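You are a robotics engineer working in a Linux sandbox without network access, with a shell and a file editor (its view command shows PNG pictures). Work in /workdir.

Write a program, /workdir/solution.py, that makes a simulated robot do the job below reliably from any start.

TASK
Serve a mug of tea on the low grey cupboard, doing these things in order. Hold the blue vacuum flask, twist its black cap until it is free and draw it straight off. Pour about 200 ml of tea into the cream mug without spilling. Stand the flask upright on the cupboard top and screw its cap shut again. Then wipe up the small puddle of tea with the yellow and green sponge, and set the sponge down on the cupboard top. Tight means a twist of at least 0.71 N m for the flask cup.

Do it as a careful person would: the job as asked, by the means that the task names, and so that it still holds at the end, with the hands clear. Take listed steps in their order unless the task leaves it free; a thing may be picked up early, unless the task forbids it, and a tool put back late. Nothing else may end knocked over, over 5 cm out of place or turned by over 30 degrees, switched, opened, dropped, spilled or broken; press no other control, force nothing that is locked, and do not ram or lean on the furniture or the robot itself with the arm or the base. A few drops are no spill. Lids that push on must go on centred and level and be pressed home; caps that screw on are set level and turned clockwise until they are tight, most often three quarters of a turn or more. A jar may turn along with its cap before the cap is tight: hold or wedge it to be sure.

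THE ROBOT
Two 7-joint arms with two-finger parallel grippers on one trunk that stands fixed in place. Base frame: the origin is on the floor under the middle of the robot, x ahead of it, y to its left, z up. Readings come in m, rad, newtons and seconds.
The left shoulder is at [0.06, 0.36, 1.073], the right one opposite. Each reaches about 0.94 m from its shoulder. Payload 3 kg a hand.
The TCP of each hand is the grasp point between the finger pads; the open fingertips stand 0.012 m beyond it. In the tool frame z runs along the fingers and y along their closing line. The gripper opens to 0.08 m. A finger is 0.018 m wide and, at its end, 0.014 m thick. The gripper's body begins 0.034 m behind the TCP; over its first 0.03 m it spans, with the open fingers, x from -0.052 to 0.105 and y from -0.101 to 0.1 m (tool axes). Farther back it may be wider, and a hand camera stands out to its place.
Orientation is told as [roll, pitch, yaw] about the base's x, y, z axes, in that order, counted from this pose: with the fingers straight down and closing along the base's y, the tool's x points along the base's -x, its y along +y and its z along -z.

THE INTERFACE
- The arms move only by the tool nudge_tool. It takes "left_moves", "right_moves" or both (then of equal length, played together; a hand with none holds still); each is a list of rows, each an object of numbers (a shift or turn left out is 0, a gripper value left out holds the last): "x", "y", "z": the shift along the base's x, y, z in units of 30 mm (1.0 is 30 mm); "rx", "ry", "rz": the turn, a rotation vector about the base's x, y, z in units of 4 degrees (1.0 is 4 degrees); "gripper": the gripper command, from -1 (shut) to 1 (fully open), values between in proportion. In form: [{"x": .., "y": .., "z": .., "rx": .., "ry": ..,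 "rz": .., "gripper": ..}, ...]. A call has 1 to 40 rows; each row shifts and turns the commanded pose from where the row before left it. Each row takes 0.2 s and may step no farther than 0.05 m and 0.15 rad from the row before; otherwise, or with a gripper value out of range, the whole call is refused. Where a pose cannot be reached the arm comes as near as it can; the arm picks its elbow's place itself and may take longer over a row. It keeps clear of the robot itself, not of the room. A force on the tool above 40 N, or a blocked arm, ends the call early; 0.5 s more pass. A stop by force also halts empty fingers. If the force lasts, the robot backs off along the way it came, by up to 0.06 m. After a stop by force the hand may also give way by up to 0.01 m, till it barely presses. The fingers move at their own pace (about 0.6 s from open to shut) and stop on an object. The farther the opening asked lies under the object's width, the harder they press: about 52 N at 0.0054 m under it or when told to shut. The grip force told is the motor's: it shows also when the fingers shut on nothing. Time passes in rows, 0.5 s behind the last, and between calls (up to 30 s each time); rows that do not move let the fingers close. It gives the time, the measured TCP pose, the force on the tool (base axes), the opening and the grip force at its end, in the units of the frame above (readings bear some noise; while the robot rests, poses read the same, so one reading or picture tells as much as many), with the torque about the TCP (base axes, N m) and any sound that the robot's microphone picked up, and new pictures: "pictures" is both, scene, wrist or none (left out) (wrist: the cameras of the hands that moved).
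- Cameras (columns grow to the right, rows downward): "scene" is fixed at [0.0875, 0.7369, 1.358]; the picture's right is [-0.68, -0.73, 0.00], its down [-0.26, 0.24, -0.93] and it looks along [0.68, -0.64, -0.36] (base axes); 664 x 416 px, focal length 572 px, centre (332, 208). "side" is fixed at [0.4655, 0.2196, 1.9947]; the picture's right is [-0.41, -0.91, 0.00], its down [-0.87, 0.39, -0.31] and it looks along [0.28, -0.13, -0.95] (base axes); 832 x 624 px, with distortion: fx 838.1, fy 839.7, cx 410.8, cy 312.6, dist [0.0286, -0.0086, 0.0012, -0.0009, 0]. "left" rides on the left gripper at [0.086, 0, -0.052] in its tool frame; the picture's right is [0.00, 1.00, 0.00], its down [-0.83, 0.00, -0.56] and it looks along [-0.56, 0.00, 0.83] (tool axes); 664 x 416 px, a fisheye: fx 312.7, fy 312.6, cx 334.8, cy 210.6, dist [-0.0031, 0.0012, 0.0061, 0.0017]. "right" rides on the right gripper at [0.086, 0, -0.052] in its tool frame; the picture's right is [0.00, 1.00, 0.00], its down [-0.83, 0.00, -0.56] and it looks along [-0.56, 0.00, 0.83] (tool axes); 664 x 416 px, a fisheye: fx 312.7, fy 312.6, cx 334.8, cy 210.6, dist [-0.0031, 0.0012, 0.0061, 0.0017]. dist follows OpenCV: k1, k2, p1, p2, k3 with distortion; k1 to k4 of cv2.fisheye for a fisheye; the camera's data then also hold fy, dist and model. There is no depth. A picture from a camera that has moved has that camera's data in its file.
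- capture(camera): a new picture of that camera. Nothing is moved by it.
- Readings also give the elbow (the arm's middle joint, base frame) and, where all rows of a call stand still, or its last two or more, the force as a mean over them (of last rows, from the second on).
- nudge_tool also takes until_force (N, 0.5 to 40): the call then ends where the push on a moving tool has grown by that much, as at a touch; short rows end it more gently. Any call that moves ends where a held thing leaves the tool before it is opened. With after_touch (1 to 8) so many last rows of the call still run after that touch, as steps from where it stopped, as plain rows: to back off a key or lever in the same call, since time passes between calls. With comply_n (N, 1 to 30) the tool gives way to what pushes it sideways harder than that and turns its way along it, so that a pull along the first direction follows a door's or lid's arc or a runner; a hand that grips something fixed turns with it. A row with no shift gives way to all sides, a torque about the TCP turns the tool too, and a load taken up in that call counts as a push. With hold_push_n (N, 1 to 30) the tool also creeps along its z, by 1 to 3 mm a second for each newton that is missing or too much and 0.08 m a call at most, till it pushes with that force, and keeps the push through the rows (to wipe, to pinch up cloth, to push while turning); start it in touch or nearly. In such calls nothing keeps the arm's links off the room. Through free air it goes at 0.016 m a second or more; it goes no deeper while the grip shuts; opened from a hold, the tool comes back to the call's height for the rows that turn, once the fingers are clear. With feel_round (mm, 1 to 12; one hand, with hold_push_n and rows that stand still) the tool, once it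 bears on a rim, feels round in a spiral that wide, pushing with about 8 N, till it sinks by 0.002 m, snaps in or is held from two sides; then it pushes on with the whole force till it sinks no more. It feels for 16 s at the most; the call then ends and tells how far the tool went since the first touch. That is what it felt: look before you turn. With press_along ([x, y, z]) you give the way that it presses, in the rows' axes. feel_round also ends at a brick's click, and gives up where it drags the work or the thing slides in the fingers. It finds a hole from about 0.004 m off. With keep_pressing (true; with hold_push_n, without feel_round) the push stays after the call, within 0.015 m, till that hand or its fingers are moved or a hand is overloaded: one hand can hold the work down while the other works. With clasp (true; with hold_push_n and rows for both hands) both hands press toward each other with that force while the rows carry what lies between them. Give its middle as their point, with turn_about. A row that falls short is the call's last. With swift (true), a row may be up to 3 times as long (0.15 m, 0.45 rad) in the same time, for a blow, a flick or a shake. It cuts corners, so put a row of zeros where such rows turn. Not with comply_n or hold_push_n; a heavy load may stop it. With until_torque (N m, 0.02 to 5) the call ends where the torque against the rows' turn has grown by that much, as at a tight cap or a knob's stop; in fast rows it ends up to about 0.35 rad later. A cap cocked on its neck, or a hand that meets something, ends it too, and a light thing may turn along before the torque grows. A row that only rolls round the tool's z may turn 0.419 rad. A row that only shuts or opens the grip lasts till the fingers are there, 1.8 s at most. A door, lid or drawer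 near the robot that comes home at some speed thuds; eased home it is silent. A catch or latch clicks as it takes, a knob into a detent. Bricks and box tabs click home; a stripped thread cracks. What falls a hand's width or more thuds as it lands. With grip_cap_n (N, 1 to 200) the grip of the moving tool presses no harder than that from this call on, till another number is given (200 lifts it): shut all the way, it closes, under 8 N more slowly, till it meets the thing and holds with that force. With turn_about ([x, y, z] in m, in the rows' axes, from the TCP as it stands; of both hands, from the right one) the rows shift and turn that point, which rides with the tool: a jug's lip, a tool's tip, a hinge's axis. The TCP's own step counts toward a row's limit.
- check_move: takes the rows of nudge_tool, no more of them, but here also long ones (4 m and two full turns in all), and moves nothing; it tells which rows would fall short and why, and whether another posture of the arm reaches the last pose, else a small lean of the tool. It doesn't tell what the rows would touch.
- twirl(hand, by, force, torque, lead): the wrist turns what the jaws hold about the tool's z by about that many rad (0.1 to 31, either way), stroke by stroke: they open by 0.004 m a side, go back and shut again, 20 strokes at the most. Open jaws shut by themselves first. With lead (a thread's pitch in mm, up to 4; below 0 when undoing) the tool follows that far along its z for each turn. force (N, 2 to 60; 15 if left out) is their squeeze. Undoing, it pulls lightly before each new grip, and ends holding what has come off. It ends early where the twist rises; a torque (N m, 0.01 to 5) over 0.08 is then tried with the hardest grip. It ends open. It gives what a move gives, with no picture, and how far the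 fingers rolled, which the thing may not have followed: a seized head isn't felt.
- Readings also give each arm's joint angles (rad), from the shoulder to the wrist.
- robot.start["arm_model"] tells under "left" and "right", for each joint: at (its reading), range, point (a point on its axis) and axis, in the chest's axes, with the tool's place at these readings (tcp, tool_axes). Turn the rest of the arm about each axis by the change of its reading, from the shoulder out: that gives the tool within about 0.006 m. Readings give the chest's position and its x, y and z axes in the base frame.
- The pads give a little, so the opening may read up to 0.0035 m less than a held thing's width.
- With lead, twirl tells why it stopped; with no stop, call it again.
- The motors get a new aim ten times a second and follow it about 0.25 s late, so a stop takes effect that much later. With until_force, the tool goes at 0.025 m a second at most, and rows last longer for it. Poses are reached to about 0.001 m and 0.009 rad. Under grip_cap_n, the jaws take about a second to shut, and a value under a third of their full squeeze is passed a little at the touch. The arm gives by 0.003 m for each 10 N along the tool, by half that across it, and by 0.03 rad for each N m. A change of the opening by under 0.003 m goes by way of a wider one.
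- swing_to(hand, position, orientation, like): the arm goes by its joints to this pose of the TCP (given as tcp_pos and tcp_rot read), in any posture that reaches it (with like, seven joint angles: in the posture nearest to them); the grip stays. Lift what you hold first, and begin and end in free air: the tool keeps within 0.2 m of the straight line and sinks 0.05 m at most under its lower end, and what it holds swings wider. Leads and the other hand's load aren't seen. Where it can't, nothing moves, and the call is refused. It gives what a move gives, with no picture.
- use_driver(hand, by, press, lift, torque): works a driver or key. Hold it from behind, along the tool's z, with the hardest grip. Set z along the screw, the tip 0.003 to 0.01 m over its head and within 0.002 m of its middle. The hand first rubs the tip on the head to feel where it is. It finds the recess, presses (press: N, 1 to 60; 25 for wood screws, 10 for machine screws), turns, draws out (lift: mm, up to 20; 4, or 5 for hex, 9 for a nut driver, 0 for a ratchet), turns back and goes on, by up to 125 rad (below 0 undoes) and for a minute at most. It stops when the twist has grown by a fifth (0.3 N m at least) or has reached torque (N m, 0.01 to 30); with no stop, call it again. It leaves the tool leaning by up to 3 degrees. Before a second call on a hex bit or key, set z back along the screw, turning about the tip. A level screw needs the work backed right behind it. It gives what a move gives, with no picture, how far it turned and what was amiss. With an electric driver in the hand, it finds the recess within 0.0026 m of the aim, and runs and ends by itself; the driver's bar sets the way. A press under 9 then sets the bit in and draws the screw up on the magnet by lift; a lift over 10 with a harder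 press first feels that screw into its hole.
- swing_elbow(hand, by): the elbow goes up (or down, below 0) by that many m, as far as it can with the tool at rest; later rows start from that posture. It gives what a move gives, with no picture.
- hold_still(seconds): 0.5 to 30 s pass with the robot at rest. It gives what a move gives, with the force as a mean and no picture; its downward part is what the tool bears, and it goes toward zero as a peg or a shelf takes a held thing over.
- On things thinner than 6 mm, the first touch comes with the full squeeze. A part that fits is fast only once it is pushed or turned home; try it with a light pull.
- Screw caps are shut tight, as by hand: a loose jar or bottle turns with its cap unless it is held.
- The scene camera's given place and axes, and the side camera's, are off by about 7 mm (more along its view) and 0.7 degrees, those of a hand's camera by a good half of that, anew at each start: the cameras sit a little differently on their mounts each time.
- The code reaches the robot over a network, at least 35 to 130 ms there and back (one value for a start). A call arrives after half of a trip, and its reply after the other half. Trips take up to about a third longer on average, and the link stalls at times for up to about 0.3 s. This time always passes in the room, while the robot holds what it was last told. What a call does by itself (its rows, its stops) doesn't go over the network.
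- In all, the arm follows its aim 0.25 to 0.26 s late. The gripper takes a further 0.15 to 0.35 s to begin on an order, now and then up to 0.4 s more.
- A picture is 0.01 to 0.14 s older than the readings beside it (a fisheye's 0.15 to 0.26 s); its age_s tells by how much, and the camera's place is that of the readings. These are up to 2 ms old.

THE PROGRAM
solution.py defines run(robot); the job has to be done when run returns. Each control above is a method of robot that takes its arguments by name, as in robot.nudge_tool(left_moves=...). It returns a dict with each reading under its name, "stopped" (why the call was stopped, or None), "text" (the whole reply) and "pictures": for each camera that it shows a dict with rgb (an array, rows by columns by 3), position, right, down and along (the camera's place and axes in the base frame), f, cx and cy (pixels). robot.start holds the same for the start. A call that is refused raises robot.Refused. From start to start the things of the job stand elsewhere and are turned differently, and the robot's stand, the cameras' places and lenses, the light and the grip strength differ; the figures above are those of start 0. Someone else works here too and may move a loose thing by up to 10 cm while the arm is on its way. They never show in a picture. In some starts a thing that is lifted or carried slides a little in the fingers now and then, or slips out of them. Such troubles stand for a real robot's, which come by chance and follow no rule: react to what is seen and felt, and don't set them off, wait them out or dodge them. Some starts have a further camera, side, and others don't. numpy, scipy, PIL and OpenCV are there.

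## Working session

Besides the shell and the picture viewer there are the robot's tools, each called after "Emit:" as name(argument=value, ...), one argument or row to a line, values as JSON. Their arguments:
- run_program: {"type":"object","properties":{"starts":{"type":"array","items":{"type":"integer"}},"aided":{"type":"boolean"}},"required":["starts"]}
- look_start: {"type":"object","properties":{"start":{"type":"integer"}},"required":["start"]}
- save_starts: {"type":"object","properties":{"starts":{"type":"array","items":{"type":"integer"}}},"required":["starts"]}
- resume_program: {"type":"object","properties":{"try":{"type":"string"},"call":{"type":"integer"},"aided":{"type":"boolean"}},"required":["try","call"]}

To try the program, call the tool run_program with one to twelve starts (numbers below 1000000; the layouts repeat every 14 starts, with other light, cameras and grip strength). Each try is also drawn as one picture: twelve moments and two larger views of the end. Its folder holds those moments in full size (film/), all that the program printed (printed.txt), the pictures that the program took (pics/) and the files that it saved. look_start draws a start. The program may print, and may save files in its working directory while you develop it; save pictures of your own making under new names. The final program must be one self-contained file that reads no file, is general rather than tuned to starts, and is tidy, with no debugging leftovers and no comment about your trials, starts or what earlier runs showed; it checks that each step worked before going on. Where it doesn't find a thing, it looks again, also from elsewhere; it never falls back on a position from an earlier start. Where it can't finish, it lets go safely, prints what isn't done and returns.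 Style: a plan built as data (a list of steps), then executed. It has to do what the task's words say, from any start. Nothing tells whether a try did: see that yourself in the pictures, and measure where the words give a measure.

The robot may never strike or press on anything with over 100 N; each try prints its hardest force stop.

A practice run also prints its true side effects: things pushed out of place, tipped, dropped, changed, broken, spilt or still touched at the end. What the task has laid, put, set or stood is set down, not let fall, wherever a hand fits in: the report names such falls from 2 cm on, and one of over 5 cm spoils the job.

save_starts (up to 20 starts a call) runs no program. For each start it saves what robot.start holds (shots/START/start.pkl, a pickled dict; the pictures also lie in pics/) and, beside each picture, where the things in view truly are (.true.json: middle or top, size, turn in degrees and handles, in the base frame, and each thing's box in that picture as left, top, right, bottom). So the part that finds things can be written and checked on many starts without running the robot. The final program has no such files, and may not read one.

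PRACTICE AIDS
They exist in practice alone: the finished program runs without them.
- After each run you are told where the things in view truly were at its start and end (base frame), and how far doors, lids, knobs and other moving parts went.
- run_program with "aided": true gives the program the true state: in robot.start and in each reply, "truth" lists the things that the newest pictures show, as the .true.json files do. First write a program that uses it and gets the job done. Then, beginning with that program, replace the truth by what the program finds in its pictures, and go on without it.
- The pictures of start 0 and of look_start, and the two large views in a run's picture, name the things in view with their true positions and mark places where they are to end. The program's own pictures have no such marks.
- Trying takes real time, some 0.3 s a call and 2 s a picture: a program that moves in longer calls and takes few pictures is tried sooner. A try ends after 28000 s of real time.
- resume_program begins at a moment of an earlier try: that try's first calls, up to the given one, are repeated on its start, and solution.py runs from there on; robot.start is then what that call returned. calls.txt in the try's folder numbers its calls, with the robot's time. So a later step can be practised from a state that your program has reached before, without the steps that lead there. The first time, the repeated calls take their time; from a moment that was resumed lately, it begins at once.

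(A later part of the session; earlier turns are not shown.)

```bash
cd /workdir; sed -n 18,122p src/b_plan.py; cat src/d_body.py src/f_run.py
```

```text
    joints: np.ndarray
    cost: float

    def __getitem__(self, part):
        return Path(self.pos[part], self.axes[part], self.joints[part], self.cost)


def rate(arm, scene, hand, q, pos, axes, extra=0.0, top=True, under_way=False):
    """Follow the candidate paths; return the feasible ones as (index, Path), cheapest first.

    A hand that is under way may stay about as close to things as it is at first.
    """
    axes = np.broadcast_to(axes, pos.shape + (3,))
    joints, good = arm.trace(q, pos, axes)
    index = np.flatnonzero(good)
    if not len(index):
        return []
    gaps = scene.clearance(arm.balls(joints[:, index], hand), top)
    gap = gaps.min(0)
    clear = (gap > MIN_GAP) | (under_way & (gap > gaps[0] - 0.001))
    cost = arm.strain(joints[:, index]).max(0) + 3 * np.exp(-np.maximum(gap, 0) / 0.008)
    cost = cost + np.broadcast_to(extra, good.shape)[index]
    return [(index[k], Path(pos[:, index[k]], axes[:, index[k]], joints[:, index[k]], cost[k]))
            for k in np.argsort(cost) if clear[k]]


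def best_of_each(options, keys):
    """Of the options that share a key, only the first."""
    seen = {}
    for index, path in options:
        seen.setdefault(keys[index], path)
    return list(seen.items())


def flask_grasps(arm, scene):
    """Side grasps as (azimuth, path); the path leads from the grasp straight back."""
    pos, axes = holding(scene.flask, AZIMUTHS)
    index, q = arm.postures(pos, axes)
    back = np.linspace(0, BACK_OFF, 4)[:, None, None] * heading(AZIMUTHS[index])
    options = rate(arm, replace(scene, flask=None), OPEN_HAND, q, pos[index] - back, axes[index])
    return best_of_each(options, AZIMUTHS[index])


def cap_grasps(arm, scene, foot):
    """Grasps of the cap from above; each path leads from the grasp straight up."""
    azimuth = azimuth_of(foot - arm.shoulder)
    pos = foot + np.multiply.outer(CAP_GRIP + np.linspace(0, CAP_LIFT, 4), UP)
    axes = top_axes(azimuth)
    _, q = arm.postures(pos[:1], axes[None])
    q = q[np.abs(q[:, 4]) < 1.0]
    paths = np.broadcast_to(pos[:, None], (len(pos), len(q), 3))
    return [path for _, path in rate(arm, replace(scene, flask=None), OPEN_HAND, q, paths, axes)]


def carries(arm, scene, q, start, start_azimuth, end, end_azimuth, extra=0.0):
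    """Ways to carry the flask upright from foot to foot, for a batch of such jobs: (job, path)."""
    count = max(np.size(start_azimuth), np.size(end_azimuth))
    job, way = grid(np.arange(count), np.arange(4))
    lift = np.array([LOW_CARRY, LOW_CARRY, LOW_CARRY, HIGH_CARRY])[way]
    bulge = np.array([0.0, 0.11, -0.11, 0.0])[way]
    start, end = (np.broadcast_to(p, (count, 3))[job] for p in (start, end))
    first, last = (np.broadcast_to(a, count)[job] for a in (start_azimuth, end_azimuth))
    along = np.r_[0, 0, 0, np.linspace(0, 1, 13), 1, 1, 1][:, None]
    raised = np.r_[0, 0.33, 0.67, np.ones(13), 0.67, 0.33, 0][:, None]
    feet = start + along[..., None] * (end - start)
    feet += (bulge * np.sin(np.pi * along))[..., None] * unit(np.cross(UP, end - start))
    feet[..., 2] += raised * (scene.top[2] + lift - feet[..., 2])
    overhang = np.maximum(0, FLASK_R - scene.inside(feet).min(0))
    extra = np.broadcast_to(extra, count)[job] + np.array([0, 0.15, 0.15, 2.5])[way] + 6 * overhang
    pos, axes = holding(feet, first + along * wrap(last - first))
    q = np.broadcast_to(q, (count, 7))[job]
    options = rate(arm, replace(scene, flask=None), FLASK_HAND, q, pos, axes, extra, under_way=True)
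    return best_of_each(options, job)


def tilt_poses(scene, azimuth, side):
    """Poses that tip the flask through TILTS with its lip as low over the mug as is safe."""
    axes = side_axes(np.full(len(TILTS), azimuth), side * TILTS)
    lip = HELD_FOOT - [MOUTH, side * NECK_R, 0]
    toward = side * np.cross(heading(azimuth), UP)
    short = np.interp(TILTS, [0, DRY_TILT], [0.075, 0.008])
    pos = scene.mug - np.outer(short, toward) - apply(axes, lip)
    heights = np.arange(MUG_H + 0.015, MOUTH + HIGH_CARRY + 0.01, 0.005)
    trial = pos[:, None] + np.outer(heights, UP)
    gap = replace(scene, flask=None).clearance(placed(FLASK_HAND, trial, axes[:, None]))
    foot = trial[..., 2] + apply(axes, HELD_FOOT)[:, 2:] - FLASK_R * np.sin(TILTS)[:, None]
    blocked = (gap < 0.012) | (foot < scene.top[2] + LOW_CARRY)
    height = np.where(blocked, heights + 0.005, heights[0]).max(1)
    height = np.maximum(height, np.r_[height[0], height[:-1] - 0.045])
    height = np.maximum.accumulate(height[::-1])[::-1]
    return pos + np.outer(height, UP), axes, np.interp(np.radians(80), TILTS, height) - MUG_H


@dataclass
class Pour:
    """A way to pour: the hand's azimuth, the side it rolls to, its poses at TILTS and the carry to them."""
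    azimuth: float
    side: int
    tilt: Path
    carry: Path = None

    def poses(self, start, end):
        """The hand's poses from one tilt to another."""
        angles = np.linspace(start, end, 2 + int(abs(end - start) / 0.07))
        pos = np.stack([np.interp(angles, TILTS, part) for part in self.tilt.pos.T], 1)


# ---------------------------------------------------------------- the robot

class Failed(Exception):
    """A step did not work."""


class Body:
    """The robot's controls, in poses, metres and newtons."""

    def __init__(self, robot):
        self.robot, self.now = robot, robot.start
        chest = np.array(self.now["chest position"])
        self.arms = {hand: Arm(self.now["arm_model"][hand], chest) for hand in HANDS}
        self.load = {hand: OPEN_HAND for hand in HANDS}
        self.lenses = {hand: Lens() for hand in HANDS}

    def call(self, control, **arguments):
        """Work a control; tells why the robot stopped, if it did."""
        self.now = getattr(self.robot, control)(**arguments)
        return self.now["stopped"]

    def nudge(self, hand, rows, **options):
        return self.call("nudge_tool", **{hand + "_moves": rows}, **options)

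    def pose(self, hand):
        axes = Rotation.from_euler("xyz", self.now[hand + "_tcp_rot"]).as_matrix() @ FINGERS_DOWN
        return np.array(self.now[hand + "_tcp_pos"]), axes

    def joints(self, hand):
        return np.array(self.now[hand + "_joint angles"])

    def opening(self, hand):
        return self.now[hand + "_grip_width"]

    def twist(self, hand):
        return self.now[hand + "_torque"][2]

    def balls(self, hand):
        return self.arms[hand].balls(self.joints(hand), self.load[hand])

    def force(self, hand, seconds=0.5):
        """The mean force on the resting hand."""
        self.call("hold_still", seconds=seconds)
        return np.array(self.now[hand + "_mean force"])

    def weigh(self, hand, seconds=1.0):
        return -self.force(hand, seconds)[2]

    def look(self, hand):
        self.call("hold_still", seconds=0.5)
        view = View(self.robot.capture(camera=hand)["pictures"][hand], self.lenses[hand])
        if not view.lens.known and self.opening(hand) > 0.079:
            calibrate(view, *self.pose(hand))
        return view

    def shut(self, hand, force=200):
        self.nudge(hand, [{"gripper": -1}], grip_cap_n=force)
        self.call("hold_still", seconds=0.5)

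    def open(self, hand):
        if self.opening(hand) < 0.079:
            self.nudge(hand, [{"gripper": 1}], grip_cap_n=200)
            self.call("hold_still", seconds=0.5)
        self.load[hand] = OPEN_HAND

    def follow(self, hand, pos, axes, step=0.02, swivel=0.07, start=None, **options):
        """Go through the poses, from the pose start if given; tells why the robot stopped, if it did."""
        pos = np.reshape(pos, (-1, 3))
        (last, last_axes), rows = start or self.pose(hand), []
        for goal, goal_axes in zip(pos, np.broadcast_to(axes, (len(pos), 3, 3))):
            shift, spin = goal - last, turn_between(last_axes, goal_axes)
            count = int(np.ceil(max(norm(shift) / step, norm(spin) / swivel, 1e-3)))
            row = np.r_[shift / 0.03, np.degrees(spin) / 4] / count
            rows += [dict(zip(("x", "y", "z", "rx", "ry", "rz"), row.tolist()))] * count
            last, last_axes = goal, goal_axes
        for first in range(0, len(rows), 40):
            stopped = self.nudge(hand, rows[first:first + 40], **options)
            if stopped:
                return stopped
        return None

    def move(self, hand, pos, axes, **options):
        """Like follow, where nothing should be met."""
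        stopped = self.follow(hand, pos, axes, **options)
        if stopped or norm(self.pose(hand)[0] - np.reshape(pos, (-1, 3))[-1]) > 0.008:
            raise Failed(f"the {hand} hand did not get there ({stopped or 'it fell short'})")

    def shift(self, hand, by=(0, 0, 0), spin=0.0, **options):
        """Shift the hand and turn it about the vertical; tells why the robot stopped, if it did."""
        pos, axes = self.pose(hand)
        share = np.linspace(0, 1, 2 + int(abs(spin)))[1:, None]
        return self.follow(hand, pos + share * by, turn(share * spin * UP) @ axes, **options)

    def wind_up(self, hand, stroke):
        """Turn the hand about the vertical so that its last joint has room for this stroke to the left."""
        arm, q = self.arms[hand], self.joints(hand)
        to_middle = (arm.low[6] + arm.high[6]) / 2 - q[6]
        self.shift(hand, spin=np.sign(arm.frames(q)[3][6, 2]) * to_middle - stroke / 2, swivel=0.14)

    def way(self, hand, goal, scene, stride=0.9):
        """Postures, a stride apart, that lead through free air to the posture goal; None if none do."""
        last, postures = self.joints(hand), []
        nodes = route(self.arms[hand], scene, self.load[hand], last, goal, self.balls(OTHER[hand]))
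        for node in nodes or ():
            length = np.abs((node - last) * [1, 1.5, 1, 1.5, 0.8, 1, 0.5]).max()
            if length > 0.02:
                postures += list(np.linspace(last, node, 2 + int(length / stride))[1:])
            last = node
        return postures if nodes else None

    def swing(self, hand, q):
        pos, axes = self.arms[hand].frames(q)[:2]
        with warnings.catch_warnings():
            warnings.simplefilter("ignore")  # a level hand has many equal sets of angles
            angles = Rotation.from_matrix(axes @ FINGERS_DOWN).as_euler("xyz")
        try:
            stopped = self.call("swing_to", hand=hand, position=pos.tolist(), orientation=angles.tolist(),
                                like=q.tolist())
        except self.robot.Refused:
            stopped = self.follow(hand, *self.arms[hand].frames(np.linspace(self.joints(hand), q, 12)[1:])[:2])
        if stopped:
            raise Failed(f"the {hand} arm was stopped ({stopped})")

    def go(self, hand, goal, scene):
        """Bring the arm to the posture goal; tells whether there was a way."""
        way = self.way(hand, goal, scene)
        for q in way or ():
            self.swing(hand, q)
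        return way is not None


# ---------------------------------------------------------------- the plan

@dataclass
class Step:
    what: str
    action: Callable
    check: Callable = None  # tells whether the action worked; most actions also check as they go
    back: int = 0           # after a failure, the plan is taken up so many steps earlier
    when: Callable = None   # tells whether the step is called for at all


PLAN = [
    Step("find the things", Job.survey),
    Step("look at the mug", Job.study_mug),
    Step("hold the flask", Job.take_flask, Job.flask_is_held),
    Step("stand the flask where both hands reach it", Job.stand_flask, Job.flask_stands),
    Step("twist the cap free", Job.unscrew_cap, Job.cap_is_free),
    Step("draw the cap off", Job.draw_cap_off, Job.cap_is_held),
    Step("bring the flask to the mug", Job.bring_flask_to_mug, Job.flask_hangs),
    Step("pour the tea", Job.pour_tea, Job.mug_is_filled, back=1),
    Step("stand the flask upright", Job.stand_flask, Job.flask_stands),
    Step("set the cap on", Job.seat_cap, Job.cap_is_seated),
    Step("screw the cap shut", Job.screw_cap_shut, Job.cap_is_tight, back=1),
    Step("let go of the cap", Job.release_cap),
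    Step("let go of the flask", Job.release_flask, Job.sight_flask),
    Step("look at the puddle", Job.study_puddle),
    Step("look for the sponge", Job.seek_sponge),
    Step("take the sponge", Job.take_sponge, Job.sponge_is_held, back=1),
    Step("wipe the puddle", Job.wipe, Job.sponge_is_held, back=2),
    Step("set the sponge down", Job.lay_sponge_down),
    Step("see that the sponge lies on the top", Job.seek_sponge),
    Step("leave the top dry", Job.look_at_top, Job.top_is_dry, back=4),
    Step("draw the hands back", Job.clear_hands),
]

LET_GO = [
    Step("stand the flask down", Job.stand_flask, when=Job.flask_is_lifted),
    Step("stand the flask where it is", Job.set_flask_down, when=Job.flask_can_come_down),
    Step("put the cap back on the neck", Job.seat_cap, Job.cap_is_seated, when=Job.cap_can_go_back),
    Step("let go of the cap", Job.release_cap, when=Job.cap_can_be_left),
    Step("let go of the flask", Job.release_flask, when=Job.flask_can_be_left),
    Step("set the sponge down", Job.release_sponge, when=Job.sponge_is_in_hand),
    Step("draw the hands back", Job.clear_hands),
]


def execute(job, plan, tries):
    """Work through the steps, giving each so many tries; returns those that were not done."""
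    index, failures = 0, Counter()
    while index < len(plan):
        step = plan[index]
        try:
            if not step.when or step.when(job):
                step.action(job)
                if step.check and not step.check(job):
                    raise Failed("the check says no")
            index += 1
        except Exception as trouble:  # whatever it is, the hands must not be left in mid-air
            print(f"could not {step.what}: {trouble}")
            failures[index] += 1
            if failures[index] == tries:
                break
            index -= step.back
    return plan[index:]


def run(robot):
    job = Job(robot)
    undone = execute(job, PLAN, tries=5)
    if undone:
        for step in LET_GO:
            execute(job, [step], tries=2)
        print("not done:", "; ".join(step.what for step in undone))
    else:
        print("done")
```

```bash
cd /workdir; sed -n 1,300p src/e_job.py
```

```text
# ---------------------------------------------------------------- the job

TEA_ML, NEWTON_PER_ML, ML_PER_DEGREE = 200, 0.00981, 45
THREAD_LEAD = 0.004             # m for each turn of the cap
TIGHT = 0.9                     # N m
LOOKOUTS = ((0.6, 0.2, -0.15), (0.68, 0.3, -0.3), (0.5, 0.16, 0.05))  # a hand's x and |y|, and its lean
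NOTHING = np.empty((0, 4))


class Job:
    """The actions and checks of the plan. Each action can be begun again after it has failed."""

    def __init__(self, robot):
        self.body = Body(robot)
        self.arms = self.body.arms
        self.scene = Scene()
        self.lookouts = cycle(LOOKOUTS)
        self.holder, self.capper, self.wiper = "right", "left", "left"
        self.station = self.pour = self.sponge_height = self.sponge_way = None
        self.cap_was_lifted = self.mug_was_moved = False
        self.poured, self.left_over = 0.0, ()

    # ---- moving and looking

    def way(self, hand, goal, **options):
        """A free way to the posture goal; the other arm makes room if it has to."""
        body, other = self.body, OTHER[hand]
        way = body.way(hand, goal, self.scene, **options)
        if way is None and body.load[other] is OPEN_HAND and body.go(other, Arm.HOME, self.scene):
            way = body.way(hand, goal, self.scene, **options)
        if way is None:
            raise Failed(f"there is no free way for the {hand} arm")
        return way

    def go(self, hand, goal):
        for q in self.way(hand, goal):
            self.body.swing(hand, q)

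    def take_viewpoints(self, hands, target, slope, avoid=NOTHING):
        """Put a hand at one good viewpoint after another, clear of the balls avoid; yields that hand."""
        body = self.body
        for hand in sorted(hands, key=lambda hand: norm(target - self.arms[hand].shoulder)):
            if OTHER[hand] in hands:
                self.go(OTHER[hand], Arm.HOME)
            others = np.vstack([body.balls(OTHER[hand]), avoid.reshape(-1, 4)])
            for q in viewpoints(self.arms[hand], self.scene, body.load[hand], body.joints(hand), target,
                                others, slope)[:3]:
                if body.go(hand, q, self.scene):
                    yield hand

    def views(self, hands, target, slope):
        return (self.body.look(hand) for hand in self.take_viewpoints(hands, target, slope))

    def keep_watch(self, target, postures):
        """Put the capper where it sees the target and is out of the way of these postures of the holder."""
        swept = self.arms[self.holder].balls(postures, self.body.load[self.holder])
        if not next(self.take_viewpoints([self.capper], target, 0.85, swept), None):
            self.go(self.capper, Arm.HOME)

    def survey(self):
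        body, views = self.body, []
        x, y, lean = next(self.lookouts)
        for hand, side in zip(HANDS, (-1, 1)):
            body.open(hand)
            body.move(hand, [x, side * y, 1.33], top_axes(0.0, lean), step=0.04)
            views.append(body.look(hand))
        scene, missing = find_scene(views)
        if missing:
            raise Failed(f"the {missing} is not in view")
        self.scene = scene

    def study_mug(self, hands=HANDS):
        for view in self.views(hands, self.scene.mug + MUG_H * UP, 1.35):
            foot, match = find_mug([view], self.scene)
            if match > SURE_MUG:
                self.scene.mug = foot
                self.scene.handle, self.mug_was_moved = find_handle(view, self.scene), False
                return
        raise Failed("the mug is not in view")

    # ---- the flask

    def flask_foot(self):
        pos, axes = self.body.pose(self.holder)
        return pos + PALM_GAP * axes[:, 2] - FLASK_GRIP * UP

    def has_moved(self, view, old, new, height):
        """Whether a thing, found at new, has left old; a find behind the holder or far off is a mistake."""
        in_sight = gap_between(sight_line(view.eye, new + height * UP, 0.01), self.body.balls(self.holder)) > 0
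        return in_sight and 0.018 < norm(new - old) < 0.15

    def watch_flask(self):
        view = self.body.look(self.capper)
        foot, match = find_flask(view, self.scene)
        if match > SURE_FLASK and self.has_moved(view, self.scene.flask, foot, SHOULDER / 2):
            self.scene.flask = foot
            raise Failed("it has been moved")

    def seek_flask(self):
        for view in self.views([self.capper], self.scene.flask + 0.1 * UP, 0.85):
            foot, match = find_flask(view, self.scene)
            if match > SURE_FLASK:
                self.scene.flask = foot
                return
        raise Failed("the flask is not in view")

    def sight_flask(self, rise=0.0):
        """Correct the flask's place from the open holder just before it; tells whether it is there."""
        foot, match = refine_flask(self.body.look(self.holder), self.scene.flask, rise)
        if match > SURE_FLASK_NEAR:
            self.scene = replace(self.scene.raised(foot[2] - self.scene.top[2]), flask=foot)
        return match > SURE_FLASK_NEAR

    def take_flask(self):
        body = self.body
        if body.load[self.holder] is not OPEN_HAND:
            self.release_flask()
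        self.station = plan_station(self.scene, self.arms)
        if not self.station:
            raise Failed("there is no way to hold it and pour")
        self.holder, self.capper = self.station.holder, OTHER[self.station.holder]
        grasp, planned = self.station.grasp, self.scene.flask
        self.go(self.holder, Arm.HOME)
        self.keep_watch(planned + 0.1 * UP, np.linspace(Arm.HOME, grasp.joints[-1], 8))
        for q in self.way(self.holder, grasp.joints[-1], stride=0.4):
            if norm(self.arms[self.holder].frames(q)[0] - grasp.pos[0]) < 0.3:
                self.watch_flask()
            body.swing(self.holder, q)
        if not self.sight_flask(rise=0.03):
            self.seek_flask()
        if norm((self.scene.flask - planned)[:2]) > 0.014:
            raise Failed("it has been moved")
        self.close_on_flask((0.06, 0.035))

    def close_on_flask(self, stand_offs):
        """Look at the flask from each of the stand-offs that there is room for, then take hold of it."""
        body, hand = self.body, self.holder
        azimuth = azimuth_of(body.pose(hand)[1][:, 2])
        for back in stand_offs:
            pos, axes = holding(self.scene.flask - back * heading(azimuth), azimuth)
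            if replace(self.scene, flask=None).clearance(placed(OPEN_HAND, pos, axes)) > 0:
                body.move(hand, pos, axes, step=0.008)
                self.sight_flask()
        pos, axes = holding(self.scene.flask, azimuth)
        ahead = (pos - body.pose(hand)[0]) @ axes[:, 2]
        body.move(hand, [pos - 0.8 * ahead * axes[:, 2], pos], axes, step=0.005)
        body.shut(hand)
        body.load[hand] = FLASK_HAND
        self.scene.flask = self.scene.below(self.flask_foot())

    def flask_is_held(self):
        return 0.069 < self.body.opening(self.holder) < 0.076

    def flask_hangs(self):
        """Whether the hand bears the flask's weight and nothing else pushes on it."""
        force = self.body.force(self.holder)
        return self.flask_is_held() and force[2] < -3.5 and norm(force[:2]) < 2

    def guide_flask(self, pos, axes, start=None, **options):
        """Take the lifted flask through the poses, feeling after each jolt whether it still hangs free."""
        body, hand = self.body, self.holder
        for _ in range(4):
            if not body.follow(hand, pos, axes, start=start, until_force=4, **options):
                return True
            if not self.flask_hangs():
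                break
            now, now_axes = body.pose(hand)
            onward = min(np.argmin(norm(pos - now) + 0.1 * norm(turn_between(axes, now_axes))) + 1, len(pos) - 1)
            pos, axes, start = pos[onward:], axes[onward:], None
        return False

    def carry_flask(self, path):
        body, hand = self.body, self.holder
        if gap_between(body.balls(self.capper), self.arms[hand].balls(path.joints, FLASK_HAND)) < 0.04:
            self.go(self.capper, Arm.HOME)
        if self.scene.flask is not None:
            self.scene.flask = None
            body.shift(hand, 0.006 * UP, step=0.003)
        if not (self.guide_flask(path.pos, path.axes) and self.flask_hangs()):
            if self.flask_can_come_down():
                self.set_flask_down()
            raise Failed("the flask has slipped or met something")

    def flask_can_come_down(self):
        foot = self.flask_foot()
        return self.flask_is_lifted() and self.scene.room(foot) > 0 and self.scene.inside(foot) > 0.025

    def set_flask_down(self):
        """Lower the flask until the top bears it, let it settle and take a fresh hold."""
        body, hand = self.body, self.holder
        below = self.scene.below(self.flask_foot())
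        for count in range(40):
            weight = body.weigh(hand)
            if abs(weight) < 1.5:
                break
            if weight > 3 and count % 4 == 0:
                body.shift(hand, below - 0.012 * UP - self.flask_foot(), step=0.003, until_force=3)
            else:
                body.shift(hand, -np.clip(0.0002 * weight, -0.002, 0.001) * UP)
        else:
            raise Failed("the top does not take the flask's weight")
        self.scene.flask = below
        body.open(hand)
        self.close_on_flask([0.04])

    def stand_flask(self):
        body, hand, station = self.body, self.holder, self.station
        if self.scene.flask is not None and not self.flask_is_held():
            body.open(hand)
            self.close_on_flask((0.06, 0.035))
        swivel = wrap(azimuth_of(body.pose(hand)[1][:, 2]) - station.azimuth)
        if self.scene.flask is None or norm((self.scene.flask - station.spot)[:2]) > 0.016 or abs(swivel) > 0.1:
            path = plan_stand(self.scene, self.arms, station, body.joints(hand))
            if not path:
                raise Failed("there is no way to carry it")
            self.carry_flask(path[2:-3])
            self.set_flask_down()
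        station.spot = self.scene.flask

    def flask_stands(self):
        return self.scene.flask is not None and self.flask_is_held() and self.body.weigh(self.holder) < 2.5

    def release_flask(self):
        body, hand = self.body, self.holder
        body.open(hand)
        azimuth = azimuth_of(body.pose(hand)[1][:, 2])
        body.move(hand, *holding(self.scene.flask - BACK_OFF * heading(azimuth), azimuth), step=0.008)

    # ---- the cap

    def reach_over_flask(self):
        """Bring the capper over the held flask; returns the pose in which it holds the cap on the neck."""
        body, hand = self.body, self.capper
        pos = self.scene.flask + CAP_GRIP * UP
        if norm((body.pose(hand)[0] - pos)[:2]) > 0.012 or body.pose(hand)[1][2, 2] > -0.999:
            grasps = cap_grasps(self.arms[hand], self.scene, self.scene.flask)
            if not grasps:
                raise Failed("the cap is out of reach")
            self.go(hand, grasps[0].joints[-1])
        now, axes = body.pose(hand)
        axes = top_axes(azimuth_of(-axes[:, 0]))
        body.move(hand, np.r_[pos[:2], now[2]], axes)
        return pos, axes

    def grip_cap(self, stroke):
        """Take hold of the cap with room to undo it by this angle, and give way to its push."""
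        body, hand = self.body, self.capper
        body.open(hand)
        body.wind_up(hand, stroke)
        body.shut(hand)
        if not self.cap_is_gripped():
            raise Failed("the cap is not between the fingers")
        body.shift(hand, 0.0003 * body.force(hand) * [1, 1, 0])

    def cap_is_gripped(self):
        return 0.069 < self.body.opening(self.capper) < 0.076

    def undo_cap(self, angle, pull=0.0, **options):
        """Turn the cap open by this angle, rising with its thread; if it jams, ease it again."""
        rise = THREAD_LEAD * angle / (2 * np.pi) + pull
        if self.body.shift(self.capper, rise * UP, angle, **options):
            self.body.shift(self.capper, spin=-0.08)

    def open_round_cap(self, rise=0.0):
        """Put the open hand round the cap, which sits so much higher than when it is shut."""
        self.body.open(self.capper)
        pos, axes = self.reach_over_flask()
        self.body.move(self.capper, pos + rise * UP, axes, step=0.005, until_force=4)

    def unscrew_cap(self):
        if not self.cap_is_gripped():
            self.open_round_cap()
            self.grip_cap(3.0)
            self.undo_cap(0.5, swivel=0.035)
            self.undo_cap(2.5, swivel=0.14, until_torque=0.6)
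        self.grip_cap(5.0)
        self.undo_cap(5.0, pull=0.0015, swivel=0.14, until_torque=0.6)

    def cap_is_free(self):
        return not self.body.shift(self.capper, 0.008 * UP, step=0.002, until_force=9)

    def retake_cap(self):
        """Take a fresh hold of a cap that has slid in the fingers or fallen back on the neck."""
        if self.cap_is_gripped():
            self.seat_cap()
        self.open_round_cap(THREAD_LEAD)
        self.grip_cap(1.0)
        if not self.cap_is_free():
            self.undo_cap(1.0, swivel=0.035, until_torque=0.5)

    def draw_cap_off(self):
        body, hand = self.body, self.capper
        if self.cap_was_lifted:
            self.retake_cap()
        pos, axes = body.pose(hand)
        body.load[hand], self.cap_was_lifted = CAP_HAND, True
        body.move(hand, np.r_[pos[:2], self.scene.top[2] + CAP_GRIP + CAP_LIFT], axes, step=0.005, until_force=8)
```

```bash
cd /workdir; sed -n 301,523p src/e_job.py
```

```text
    def cap_is_held(self):
        body, hand = self.body, self.capper
        return self.cap_is_gripped() and find_cap_slide(body.look(hand), *body.pose(hand)) < 0.012

    def seat_cap(self):
        body, hand = self.body, self.capper
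        body.load[hand] = CAP_HAND
        pos, axes = self.reach_over_flask()
        if not self.cap_is_gripped():
            raise Failed("the cap is not in the hand")
        body.follow(hand, pos - 0.004 * UP, axes, step=0.004, until_force=5)
        if not self.cap_is_seated():
            body.nudge(hand, [{}] * 5, hold_push_n=8, feel_round=6)
            body.shift(hand, (pos[2] - 0.004 - body.pose(hand)[0][2]) * UP, step=0.004, until_force=5)

    def cap_is_seated(self):
        return self.body.pose(self.capper)[0][2] - self.scene.top[2] < CAP_GRIP + 0.022

    def screw_cap_shut(self):
        body, hand = self.body, self.capper
        body.open(hand)
        pos, axes = body.pose(hand)
        body.move(hand, np.r_[pos[:2], self.scene.top[2] + CAP_GRIP + THREAD_LEAD], axes, step=0.005, until_force=4)
        body.call("twirl", hand=hand, by=12, force=35, lead=1000 * THREAD_LEAD, torque=TIGHT + 0.05)
        rolled = abs(body.now["fingers rolled"])
        body.shut(hand)
        if rolled < 4:
            self.grip_cap(4.5)
            self.undo_cap(4.5, swivel=0.1)
            raise Failed("it sits askew on the thread")
        for _ in range(10):
            body.shift(hand, spin=-0.015, swivel=0.01)
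            if self.cap_is_tight():
                break

    def cap_is_tight(self):
        return self.body.twist(self.capper) > TIGHT

    def release_cap(self):
        body, hand = self.body, self.capper
        body.open(hand)
        body.shift(hand, (self.scene.top[2] + CAP_GRIP + CAP_LIFT - body.pose(hand)[0][2]) * UP)
        self.go(hand, Arm.HOME)

    # ---- the tea

    def watch_mug(self):
        view = self.body.look(self.capper)
        foot, match = find_mug([view], self.scene)
        if match > SURE_MUG and self.has_moved(view, self.scene.mug, foot, MUG_H / 2):
            self.scene.mug, self.mug_was_moved = foot, True
            raise Failed("the mug has been moved")

    def bring_flask_to_mug(self):
        body, hand, arm = self.body, self.holder, self.arms[self.holder]
        if self.scene.flask is None or not self.flask_is_held():
            self.stand_flask()
        if self.mug_was_moved:
            self.study_mug([self.capper])
        self.pour = plan_pour(arm, self.scene, body.joints(hand), tilts(arm, self.scene)[:10])
        if not self.pour:
            raise Failed("there is no way to pour")
        carry, tilt = self.pour.carry, self.pour.tilt
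        self.keep_watch(self.scene.mug + MUG_H * UP, np.vstack([carry.joints[::2], tilt.joints[::2]]))
        for part in (slice(2, 10), slice(10, -3), slice(-1, None)):
            self.watch_mug()
            self.carry_flask(carry[part])

    def tip_flask(self, start, end, **options):
        pos, axes = self.pour.poses(start, end)
        if not self.guide_flask(pos[1:], axes[1:], (pos[0], axes[0]), **options):
            raise Failed("the flask has slipped or met something")
        if norm(self.body.pose(self.holder)[0] - pos[-1]) > 0.008:
            raise Failed("the flask's lip is not over the mug")
        return end

    def right_flask(self):
        """Tip the flask back, at first slowly, and raise it a little on the way."""
        tilt = np.arccos(np.clip(-self.body.pose(self.holder)[1][2, 0], -1, 1))
        for start, end, swivel in ((tilt, 0.9 * tilt, 0.015), (0.9 * tilt, 0.0, 0.07)):
            pos, axes = self.pour.poses(start, end)
            raised = np.clip(0.1 * (tilt - np.linspace(start, end, len(pos))), 0, 0.012)
            self.body.move(self.holder, (pos + np.outer(raised, UP))[1:], axes[1:], swivel=swivel)

    def pour_tea(self):
        body, hand = self.body, self.holder
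        try:
            tilt = self.tip_flask(0.0, DRY_TILT)
            full = body.weigh(hand, 30) + self.poured * NEWTON_PER_ML
            self.watch_mug()
            while self.poured < TEA_ML - 9 and tilt < TILTS[-1]:
                degrees = np.clip(0.9 * (TEA_ML - self.poured) / ML_PER_DEGREE, 0.25, 2.0)
                tilt = self.tip_flask(tilt, tilt + np.radians(degrees), swivel=0.012)
                poured = (full - body.weigh(hand, 2.5)) / NEWTON_PER_ML
                if poured > 25:
                    self.poured = (full - body.weigh(hand, 12)) / NEWTON_PER_ML
        finally:
            self.right_flask()
        self.poured = (full - body.weigh(hand, 20)) / NEWTON_PER_ML
        print(f"{self.poured:.0f} ml of tea are in the mug")

    def mug_is_filled(self):
        return self.poured > TEA_ML - 25

    # ---- the sponge

    def study_puddle(self):
        self.go(self.holder, Arm.HOME)
        for view in self.views(HANDS, self.scene.puddle.mean(0), 1.2):
            puddle = find_puddle([view], self.scene)
            if len(puddle) > 0.7 * len(self.scene.puddle):
                self.scene.puddle = puddle
                return
        raise Failed("the puddle is not in view")

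    def seek_sponge(self):
        if self.sponge_is_in_hand():
            self.release_sponge()
        for view in self.views(HANDS, self.scene.sponge, 1.1):
            middle, yaw, match = find_sponge([view], self.scene)
            if match > SURE_SPONGE:
                self.scene.sponge, self.scene.sponge_yaw = middle, yaw
                return
        raise Failed("the sponge is not in view")

    def take_sponge(self):
        body, scene = self.body, self.scene
        plan = plan_sponge(scene, self.arms)
        if not plan:
            raise Failed("there is no way to take it and wipe")
        _, hand, grasp = plan
        self.wiper, self.sponge_height = hand, grasp.pos[0, 2]
        self.go(OTHER[hand], Arm.HOME)
        self.go(hand, grasp.joints[-1])
        middle, yaw, _ = find_sponge([body.look(hand)], scene)
        if norm(middle - scene.sponge) > 0.012 or abs(wrap(yaw - scene.sponge_yaw, np.pi)) > 0.15:
            raise Failed("it has been moved")
        body.move(hand, grasp.pos[:0:-1], grasp.axes[0], step=0.008)
        self.straddle_sponge(grasp)
        body.shut(hand, 12)
        body.load[hand] = SPONGE_HAND

    def straddle_sponge(self, grasp):
        """Lower the open hand round the sponge; where a finger comes down on it, step toward that finger."""
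        body, hand, axes = self.body, self.wiper, grasp.axes[0]
        aside = np.zeros(3)
        for _ in range(4):
            stopped = body.follow(hand, grasp.pos[0] + aside, axes, step=0.004, until_force=3)
            if not stopped and body.force(hand, 1.0)[2] < 1.2:
                return
            lever = np.cross(UP, body.now[hand + "_torque"])
            above = grasp.pos[1] + aside
            aside = aside + 0.004 * np.sign(lever @ axes[:, 1]) * axes[:, 1]
            body.move(hand, [above, grasp.pos[1] + aside], axes)
        raise Failed("the fingers do not get round it")

    def sponge_is_in_hand(self):
        return self.body.load[self.wiper] is SPONGE_HAND

    def sponge_is_held(self):
        return 0.02 < self.body.opening(self.wiper) < 0.066

    def wipe(self):
        body, hand = self.body, self.wiper
        plan = plan_wipe(self.arms[hand], self.scene, body.joints(hand), *body.pose(hand))
        if not plan:
            raise Failed("there is no way to the puddle")
        carry, strokes = plan
        self.sponge_way = carry
        body.move(hand, carry.pos[:-2], carry.axes[:-2])
        body.follow(hand, carry.pos[-1] - 0.008 * UP, carry.axes[-1], step=0.005, until_force=2.5)
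        if not self.sponge_is_held():
            raise Failed("the sponge has left the hand")
        body.follow(hand, strokes.pos, strokes.axes, step=0.015, start=(strokes.pos[0], strokes.axes[0]),
                    hold_push_n=5, press_along=[0, 0, -1])
        body.shift(hand, 0.018 * UP)

    def lay_sponge_down(self):
        way = plan_rest(self.arms[self.wiper], self.scene, self.sponge_way)
        self.body.follow(self.wiper, way.pos, way.axes)
        self.release_sponge()

    def release_sponge(self):
        """Lower the sponge until it bears on the top, open the hand and draw it back."""
        body, hand = self.body, self.wiper
        if self.sponge_is_held():
            body.shift(hand, (self.sponge_height - 0.006 - body.pose(hand)[0][2]) * UP, step=0.004, until_force=3)
        body.open(hand)
        pos, axes = body.pose(hand)
        self.scene.sponge = self.scene.below(pos)
        body.follow(hand, pos + sponge_exit(axes)[1:], axes)

    def look_at_top(self):
        view = next(self.views(HANDS, self.scene.puddle.mean(0), 1.2), None)
        if not view:
            raise Failed("there is no place to look from")
        self.left_over = find_puddle([view], self.scene)
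        if not self.top_is_dry():
            self.scene.puddle = self.left_over

    def top_is_dry(self):
        return len(self.left_over) < 10

    def clear_hands(self):
        for hand in HANDS:
            if self.body.load[hand] is OPEN_HAND:
                self.go(hand, Arm.HOME)

    # ---- giving up

    def flask_is_lifted(self):
        return self.body.load[self.holder] is FLASK_HAND and self.scene.flask is None

    def flask_can_be_left(self):
        return self.body.load[self.holder] is FLASK_HAND and self.scene.flask is not None

    def cap_can_go_back(self):
        return self.body.load[self.capper] is CAP_HAND and self.cap_is_gripped() and self.scene.flask is not None

    def cap_can_be_left(self):
        if self.scene.flask is None or norm((self.body.pose(self.capper)[0] - self.scene.flask)[:2]) > 0.02:
            return False
        return self.cap_is_seated() or not self.cap_is_gripped()
```

```bash
cd /workdir; cat src/c_vision.py
```

```text
# ---------------------------------------------------------------- seeing
# A thing is found by laying the outline of its known shape over a map of its colour.
# Each finder tells where the thing matches best, and how well (1 is a crisp match).

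PAD_OUTLINE = np.array([(1.1, 42.4, 15.5), (1.1, 54.1, 15.3), (1.1, 54.1, -0.5), (-16.9, 52.7, -1.8),
                        (-16.9, 43.8, -1.3), (-16.9, 43.7, 4.3), (-7.9, 40.0, 10.7)]) / 1000
SPONGE_GREEN = 0.007  # the thickness of its green layer
WALL_TINT = 0.009     # the strip of the top that takes on the wall's colour

# The matches that count as a find.
SURE_FLASK, SURE_FLASK_NEAR, SURE_MUG, SURE_MUG_FAR, SURE_SPONGE = 0.45, 0.25, 0.66, 0.3, 0.3


def ramp(values, low, high):
    return np.clip((values - low) / (high - low), 0, 1)


@dataclass
class Lens:
    """What is learnt about a camera: how far off its given place it sits, and how it shows the grey top."""
    shift: np.ndarray = field(default_factory=lambda: np.zeros(3))
    known: bool = False
    grey: np.ndarray = None


class View:
    """A picture of a hand's fisheye camera."""

    def __init__(self, picture, lens):
        self.lens = lens
        self.axes = np.stack([picture[name] for name in ("right", "down", "along")], 1)
        self.given_place = np.array(picture["position"])
        self.focal = np.array([picture["f"], picture["fy"]])
        self.centre = np.array([picture["cx"], picture["cy"]])
        self.bend = np.r_[np.array(picture["dist"])[::-1], 1.0]
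        self.logs = np.log(cv2.GaussianBlur(picture["rgb"].astype(np.float32), (0, 0), 0.8) + 8)
        if lens.grey is None:
            lens.grey = np.median(self.logs, (0, 1))

    @property
    def eye(self):
        return self.given_place + self.axes @ self.lens.shift

    def colour(self, name):
        """A map, from 0 to 1, of how well each pixel matches the colour."""
        red, green, blue = np.moveaxis(self.logs - self.lens.grey, -1, 0)
        warm = red - blue
        maps = {
            "blue": lambda: ramp(-warm, 0.1, 0.6),
            "bluish": lambda: 0.6 * ramp(-warm, 0.03, 0.2) + 0.4 * ramp(-warm, 0.2, 0.6),
            "green": lambda: ramp(green - np.maximum(red, blue), 0.06, 0.28),
            "dark": lambda: ramp(-green, -0.1, 0.55),
            "light": lambda: ramp(green, -1.5, 1.5),
            "grey": lambda: 1 - ramp(warm, 0.015, 0.09),
            "cream": lambda: ramp(warm, 0.03, 0.16) * ramp(-warm, -0.5, -0.36) * ramp(green, -0.6, -0.35),
            "tea": lambda: ramp(warm, 0.1, 0.22) * ramp(-green, -0.1, 0.05) * ramp(green, -1.0, -0.8),
        }
        return maps[name]()

    def pixels(self, points):
        local = (points - self.eye) @ self.axes
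        off_axis = np.hypot(local[..., 0], local[..., 1]) + 1e-9
        angle = np.arctan2(off_axis, local[..., 2])
        bent = angle * np.polyval(self.bend, np.minimum(angle, 1.3) ** 2)
        return self.centre + self.focal * local[..., :2] * (bent / off_axis)[..., None]

    def holds(self, pixels):
        size = np.array(self.logs.shape[1::-1])
        return ((pixels > 2) & (pixels < size - 3)).all(-1) & (norm((pixels - self.centre) / self.focal) < 1.02)

    @staticmethod
    def sample(image, pixels):
        flat = pixels.reshape(-1, 2)
        return ndimage.map_coordinates(image, flat.T[::-1], order=1, mode="nearest").reshape(pixels.shape[:-1])

    def at(self, image, points):
        """The image's values at these points; 0 where they are out of view."""
        pixels = self.pixels(points)
        return self.sample(image, pixels) * self.holds(pixels)

    def contrast(self, image, points, outward):
        """For each outline of a batch, by how much the image is higher inside it than outside."""
        points, outward = (a.reshape(len(a), -1, 3) for a in np.broadcast_arrays(points, outward))
        pixels = self.pixels(points)
        step = unit(self.pixels(points + 1e-4 * outward) - pixels)
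        rise = sum(weight * (self.sample(image, pixels - reach * step) - self.sample(image, pixels + reach * step))
                   for reach, weight in ((1, 0.7), (3, 0.3), (8, 0.15)))
        seen = self.holds(pixels)
        return (rise * seen).mean(1) / np.maximum(seen.mean(1), 0.6)

    def hidden(self, points, posts, margin):
        """Which points lie behind or in front of one of the upright cylinders."""
        hidden = np.zeros(points.shape[:-1], bool)
        for foot, radius, height in posts:
            for z in foot[2] + np.linspace(0, height, 2 + int(height / 0.012)):
                share = (z - self.eye[2]) / (points[..., 2:] - self.eye[2])
                hidden |= norm((self.eye + share * (points - self.eye) - foot)[..., :2]) < radius + margin
        return hidden


def best_of(score, trials, count=1):
    """The trials (rows of parameters) that score best; score takes a batch of them."""
    scores = np.concatenate([score(part) for part in np.array_split(trials, len(trials) // 2000 + 1)])
    return trials[np.argsort(-scores)[:count]]


def climb(score, trials, spread, rounds=9):
    """Refine the best of the trials by a shrinking random search: the parameters and their score."""
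    random = np.random.default_rng(0)
    best, spread = best_of(score, trials)[0], np.array(spread, float)
    for _ in range(rounds):
        near = best + spread * np.r_[np.zeros((1, len(best))), random.normal(size=(119, len(best)))]
        elite = best_of(score, near, 12)
        best, spread = elite[:4].mean(0), np.maximum(1.2 * elite.std(0), 0.45 * spread)
    return best, score(best[None])[0]


def around(centres, *offsets):
    """Each of the centres, with every combination of the offsets added."""
    steps = np.stack(grid(*offsets), 1)
    return (np.reshape(centres, (-1, 1, len(offsets))) + steps).reshape(-1, len(offsets))


def span(reach, step):
    return np.arange(-round(reach / step), round(reach / step) + 1) * step


def lifted(trials, height):
    return np.c_[trials[:, :2], np.full(len(trials), height)]


def polygon_outline(eye, corners, count):
    """Points along the edges of convex polygons, with the way out of them as the eye sees it."""
    edge = np.roll(corners, -1, -2) - corners
    outward = unit(np.cross(edge, corners - eye))
    outward *= np.sign((outward * (corners - corners.mean(-2, keepdims=True))).sum(-1, keepdims=True))
    points = corners[..., None, :] + np.linspace(0.12, 0.88, count)[:, None] * edge[..., None, :]
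    return points, outward[..., None, :]


def cylinder_outline(eye, foot, axis, radius, low, high, open_top=False):
    """The sides and the near edges of the ends (the far one of an open top) of a batch of cylinders."""
    foot, axis = (a[:, None] for a in np.broadcast_arrays(foot, axis))
    radial = eye - foot - ((eye - foot) * axis).sum(-1, keepdims=True) * axis
    toward, across = unit(radial), unit(np.cross(axis, radial))
    tangent = np.arccos(np.minimum(radius / norm(radial), 0.99))
    arc, rise = np.linspace(-0.85, 0.85, 12), np.linspace(0.05, 0.95, 12)
    top = np.pi + (np.pi - tangent) * arc if open_top else tangent * arc
    angle = np.hstack([np.repeat(tangent, 12, 1), np.repeat(-tangent, 12, 1), tangent * arc, top])[..., None]
    height = low + (high - low) * np.r_[rise, rise, np.zeros(12), np.ones(12)][:, None]
    end = np.repeat([0, 0, -1, 1], 12)[:, None]
    normal = np.cos(angle) * toward + np.sin(angle) * across
    return foot + height * axis + radius * normal, np.where(end == 0, normal, end * axis)


def rectangle(middle, yaw, size):
    """The corners of a batch of level rectangles."""
    corners = np.array([(1, 1, 0), (-1, 1, 0), (-1, -1, 0), (1, -1, 0)]) * np.r_[size[:2], 0] / 2
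    return middle[:, None] + corners @ turn(np.multiply.outer(-yaw, UP))


def calibrate(view, pos, axes):
    """Learn the camera's true place from the pads of its open hand, if they show well."""
    pads, dark = pos + np.stack([PAD_OUTLINE, PAD_OUTLINE * [1, -1, 1]]) @ axes.T, view.colour("dark")

    def score(shifts):
        return view.contrast(dark, *polygon_outline(view.eye, pads - (shifts @ view.axes.T)[:, None, None], 5))

    trials = around(np.zeros(3), span(0.012, 0.0015), span(0.015, 0.0015), span(0.021, 0.003))
    shift, match = climb(score, trials, [0.001, 0.001, 0.002])
    if match > 0.6:
        view.lens.shift, view.lens.known = shift, True


def learn_grey(view, points):
    pixels = view.pixels(points)
    columns, rows = pixels[view.holds(pixels)].astype(int).T
    if len(rows) > 20:
        view.lens.grey = np.median(view.logs[rows, columns], 0)


def flask_score(views, colour, ends=True):
    """Scores rows of the flask's place (as if upright through its grip) and of its lean in x and y."""
    maps = [(view, view.colour(colour)) for view in views]

    def score(trials):
        axis = unit(lifted(trials[:, 3:], 1.0))
        feet, total = trials[:, :3] + FLASK_GRIP * (UP - axis), 0
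        for view, blue in maps:
            outline = cylinder_outline(view.eye, feet, axis, FLASK_R, FOOT_TOP, SHOULDER)
            left, right, *rims = (view.contrast(blue, *(a[:, k:k + 12] for a in outline))
                                  for k in range(0, 48 if ends else 24, 12))
            total += (left + right + 2 * np.minimum(left, right) + sum(rims)) / (4 + ends)
        return total / len(maps) - 30 * norm(trials[:, 3:]) ** 2
    return score


def discover_flask(views):
    """The flask's foot, searched all over the space in front of the robot."""
    maps = [(view, cv2.blur(view.colour("blue"), (15, 15))) for view in views]
    heights = np.array([-0.035, 0.03, 0.08, 0.13, 0.18, 0.235])

    def filled(trials):
        facing = [trials[:, :3] + FLASK_R * unit((view.eye - trials[:, :3]) * [1, 1, 0]) for view in views]
        return sum(view.at(blue, wall[:, None] + np.outer(heights, UP)) @ [-1, 1, 1, 1, 1, -1]
                   for (view, blue), wall in zip(maps, facing))

    likely = best_of(filled, around([0.8, 0, 0.75, 0, 0], span(0.36, 0.018), span(0.63, 0.018), span(0.3, 0.02), 0, 0), 30)
    trials = around(likely, *[span(0.012, 0.006)] * 3, 0, 0)
    found, match = climb(flask_score(views, "blue"), trials, [0.004, 0.004, 0.005, 0, 0])
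    return found[:3], match


def find_flask(view, scene):
    """The flask's foot, seen from afar, wherever it stands on the top."""
    trials = np.pad(scene.spots(0.005).reshape(-1, 3), ((0, 0), (0, 2)))
    found, match = climb(flask_score([view], "blue"), trials, [0.003, 0.003, 0, 0, 0])
    return found[:3], match


def refine_flask(view, foot, rise=0.0):
    """The flask's foot, seen from just in front of it: near foot, and up to rise higher or lower."""
    trials = around([*foot, 0, 0], span(0.018, 0.0015), span(0.018, 0.0015), span(rise, 0.003), 0, 0)
    found, match = climb(flask_score([view], "bluish", rise > 0), trials, [0.001, 0.001, rise / 15, 0.008, 0.008])
    return found[:3], match


def find_top(views, flask):
    """The middle and the yaw of the top on which the flask stands, from its back and side edges."""
    maps = [(view, view.colour("grey")) for view in views]

    def score(trials):
        corners = rectangle(lifted(trials, flask[2]), trials[:, 2], TOP_SIZE)
        return np.mean([view.contrast(grey, *(a[:, (0, 2, 3)] for a in polygon_outline(view.eye, corners, 12)))
                        for view, grey in maps], 0)

    trials = around([*flask[:2], 0], span(0.2, 0.016), span(0.4, 0.016), span(0.3, 0.075))
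    (x, y, yaw), match = climb(score, trials, [0.01, 0.01, 0.04])
    return np.array([x, y, flask[2]]) + WALL_TINT * heading(yaw), yaw, match


def find_mug(views, scene):
    """The foot of the mug."""
    maps = [(view, view.colour("cream"), view.colour("light")) for view in views]
    rim = ring(MUG_R - 0.002, 24)

    def score(trials):
        feet, total = lifted(trials, scene.top[2]), 0
        for view, cream, light in maps:
            total += view.contrast(cream, *cylinder_outline(view.eye, feet, UP, MUG_R, 0, MUG_H, True))
            on, inside = (view.at(light, feet[:, None] + MUG_H * UP + share * rim) for share in (1, 0.84))
            total += 0.7 * np.clip(10 * (on - inside), -1, 1).mean(1)
        return total / len(maps)

    found, match = climb(score, scene.spots(0.005).reshape(-1, 3)[:, :2], [0.003, 0.003], 6)
    return np.r_[found, scene.top[2]], match


def find_handle(view, scene):
    """The azimuth of the mug's handle: where a narrow cream loop stands out, or else where the view is blocked."""
    azimuths, arc = np.radians(np.arange(0, 360, 4.0)), np.linspace(-0.9, 1.1, 9)
    reach, height = MUG_R + 0.033 * np.cos(arc), 0.052 + 0.028 * np.sin(arc)
    loops = scene.mug + heading(azimuths)[:, None] * reach[:, None] + np.outer(height, UP)
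    flank = 0.016 * heading(azimuths + np.pi / 2)[:, None]
    left, middle, right = (np.stack([view.at(view.logs[..., k], loops + side * flank) for k in range(3)], -1)
                           for side in (-1, 0, 1))
    stands_out = ramp(np.minimum(norm(middle - left), norm(middle - right)), 0.05, 0.2)
    blockers = [(scene.mug, MUG_R, MUG_H)] + [(scene.flask, FLASK_R, CAP_TOP)] * (scene.flask is not None)
    seen = (view.at(view.colour("cream"), loops) * stands_out - 0.35) * ~view.hidden(loops, blockers, 0.003)
    return azimuths[np.argmax(ndimage.gaussian_filter1d(seen.sum(1), 1, mode="wrap"))]


def find_sponge(views, scene):
    """The middle and the yaw of the sponge."""
    maps = [(view, view.colour("green")) for view in views]
    height = scene.top[2] + SPONGE_SIZE[2]

    def filled(trials):
        points = lifted(trials, height)[:, None] + np.vstack([ring(0.012, 5), ring(0.03, 9)])
        return sum(view.at(green, points).mean(1) for view, green in maps)

    def score(trials):
        corners, total = rectangle(lifted(trials, height), trials[:, 2], SPONGE_SIZE), 0
        for view, green in maps:
            points, outward = polygon_outline(view.eye, corners, 8)
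            total += view.contrast(green, points - SPONGE_GREEN * (outward[..., 2:] < 0) * UP, outward)
        return total / len(maps)

    likely = best_of(filled, scene.spots(0.008).reshape(-1, 3) * [1, 1, 0])
    trials = around(likely, span(0.02, 0.004), span(0.02, 0.004), np.radians(np.arange(0, 180, 10)))
    (x, y, yaw), match = climb(score, trials, [0.003, 0.003, 0.08])
    return np.array([x, y, scene.top[2]]), yaw, match


def find_puddle(views, scene):
    """Points all over the largest patch of tea on the top."""
    spots = scene.spots(0.003, 0.008)
    wet = np.any([(view.at(view.colour("tea"), spots) > 0.5) & ~view.hidden(spots, scene.posts(), 0.008)
                  for view in views], 0)
    labels, _ = ndimage.label(ndimage.binary_opening(wet, np.ones((2, 2))))
    return spots[labels == 1 + np.argmax(np.bincount(labels[labels > 0] - 1, minlength=1))]


def find_scene(views):
    """All the things, from pictures of the whole top: the scene, or else the name of what is missing."""
    flask, match = discover_flask(views)
    if match < SURE_FLASK:
        return None, "flask"
    for view in views:
        learn_grey(view, flask + np.vstack([ring(radius, 24) for radius in (0.06, 0.09, 0.12)]))
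    top, yaw, match = find_top(views, flask)
    if match < 0.1:
        return None, "cupboard"
    scene = Scene(top, yaw, flask)
    for view in views:
        learn_grey(view, scene.spots(0.02, 0.02))
    scene.mug, match = find_mug(views, scene)
    if match < SURE_MUG_FAR:
        return None, "mug"
    scene.sponge, scene.sponge_yaw, match = find_sponge(views, scene)
    if match < SURE_SPONGE:
        return None, "sponge"
    scene.puddle = find_puddle(views, scene)
    return (scene, None) if len(scene.puddle) > 50 else (None, "puddle")


def find_cap_slide(view, pos, axes):
    """How far the cap has slid out of the hand at this pose, from its rim against the blue flask below."""
    slides = np.arange(-0.008, 0.03, 0.001)
    rim = CAP_R * heading(np.linspace(-0.4, 0.4, 9)) + np.outer(CAP_GRIP - CAP_RIM + slides, UP)[:, None]
    return slides[np.argmin(view.contrast(view.colour("blue"), pos + rim @ axes.T, axes[:, 2]))]
```

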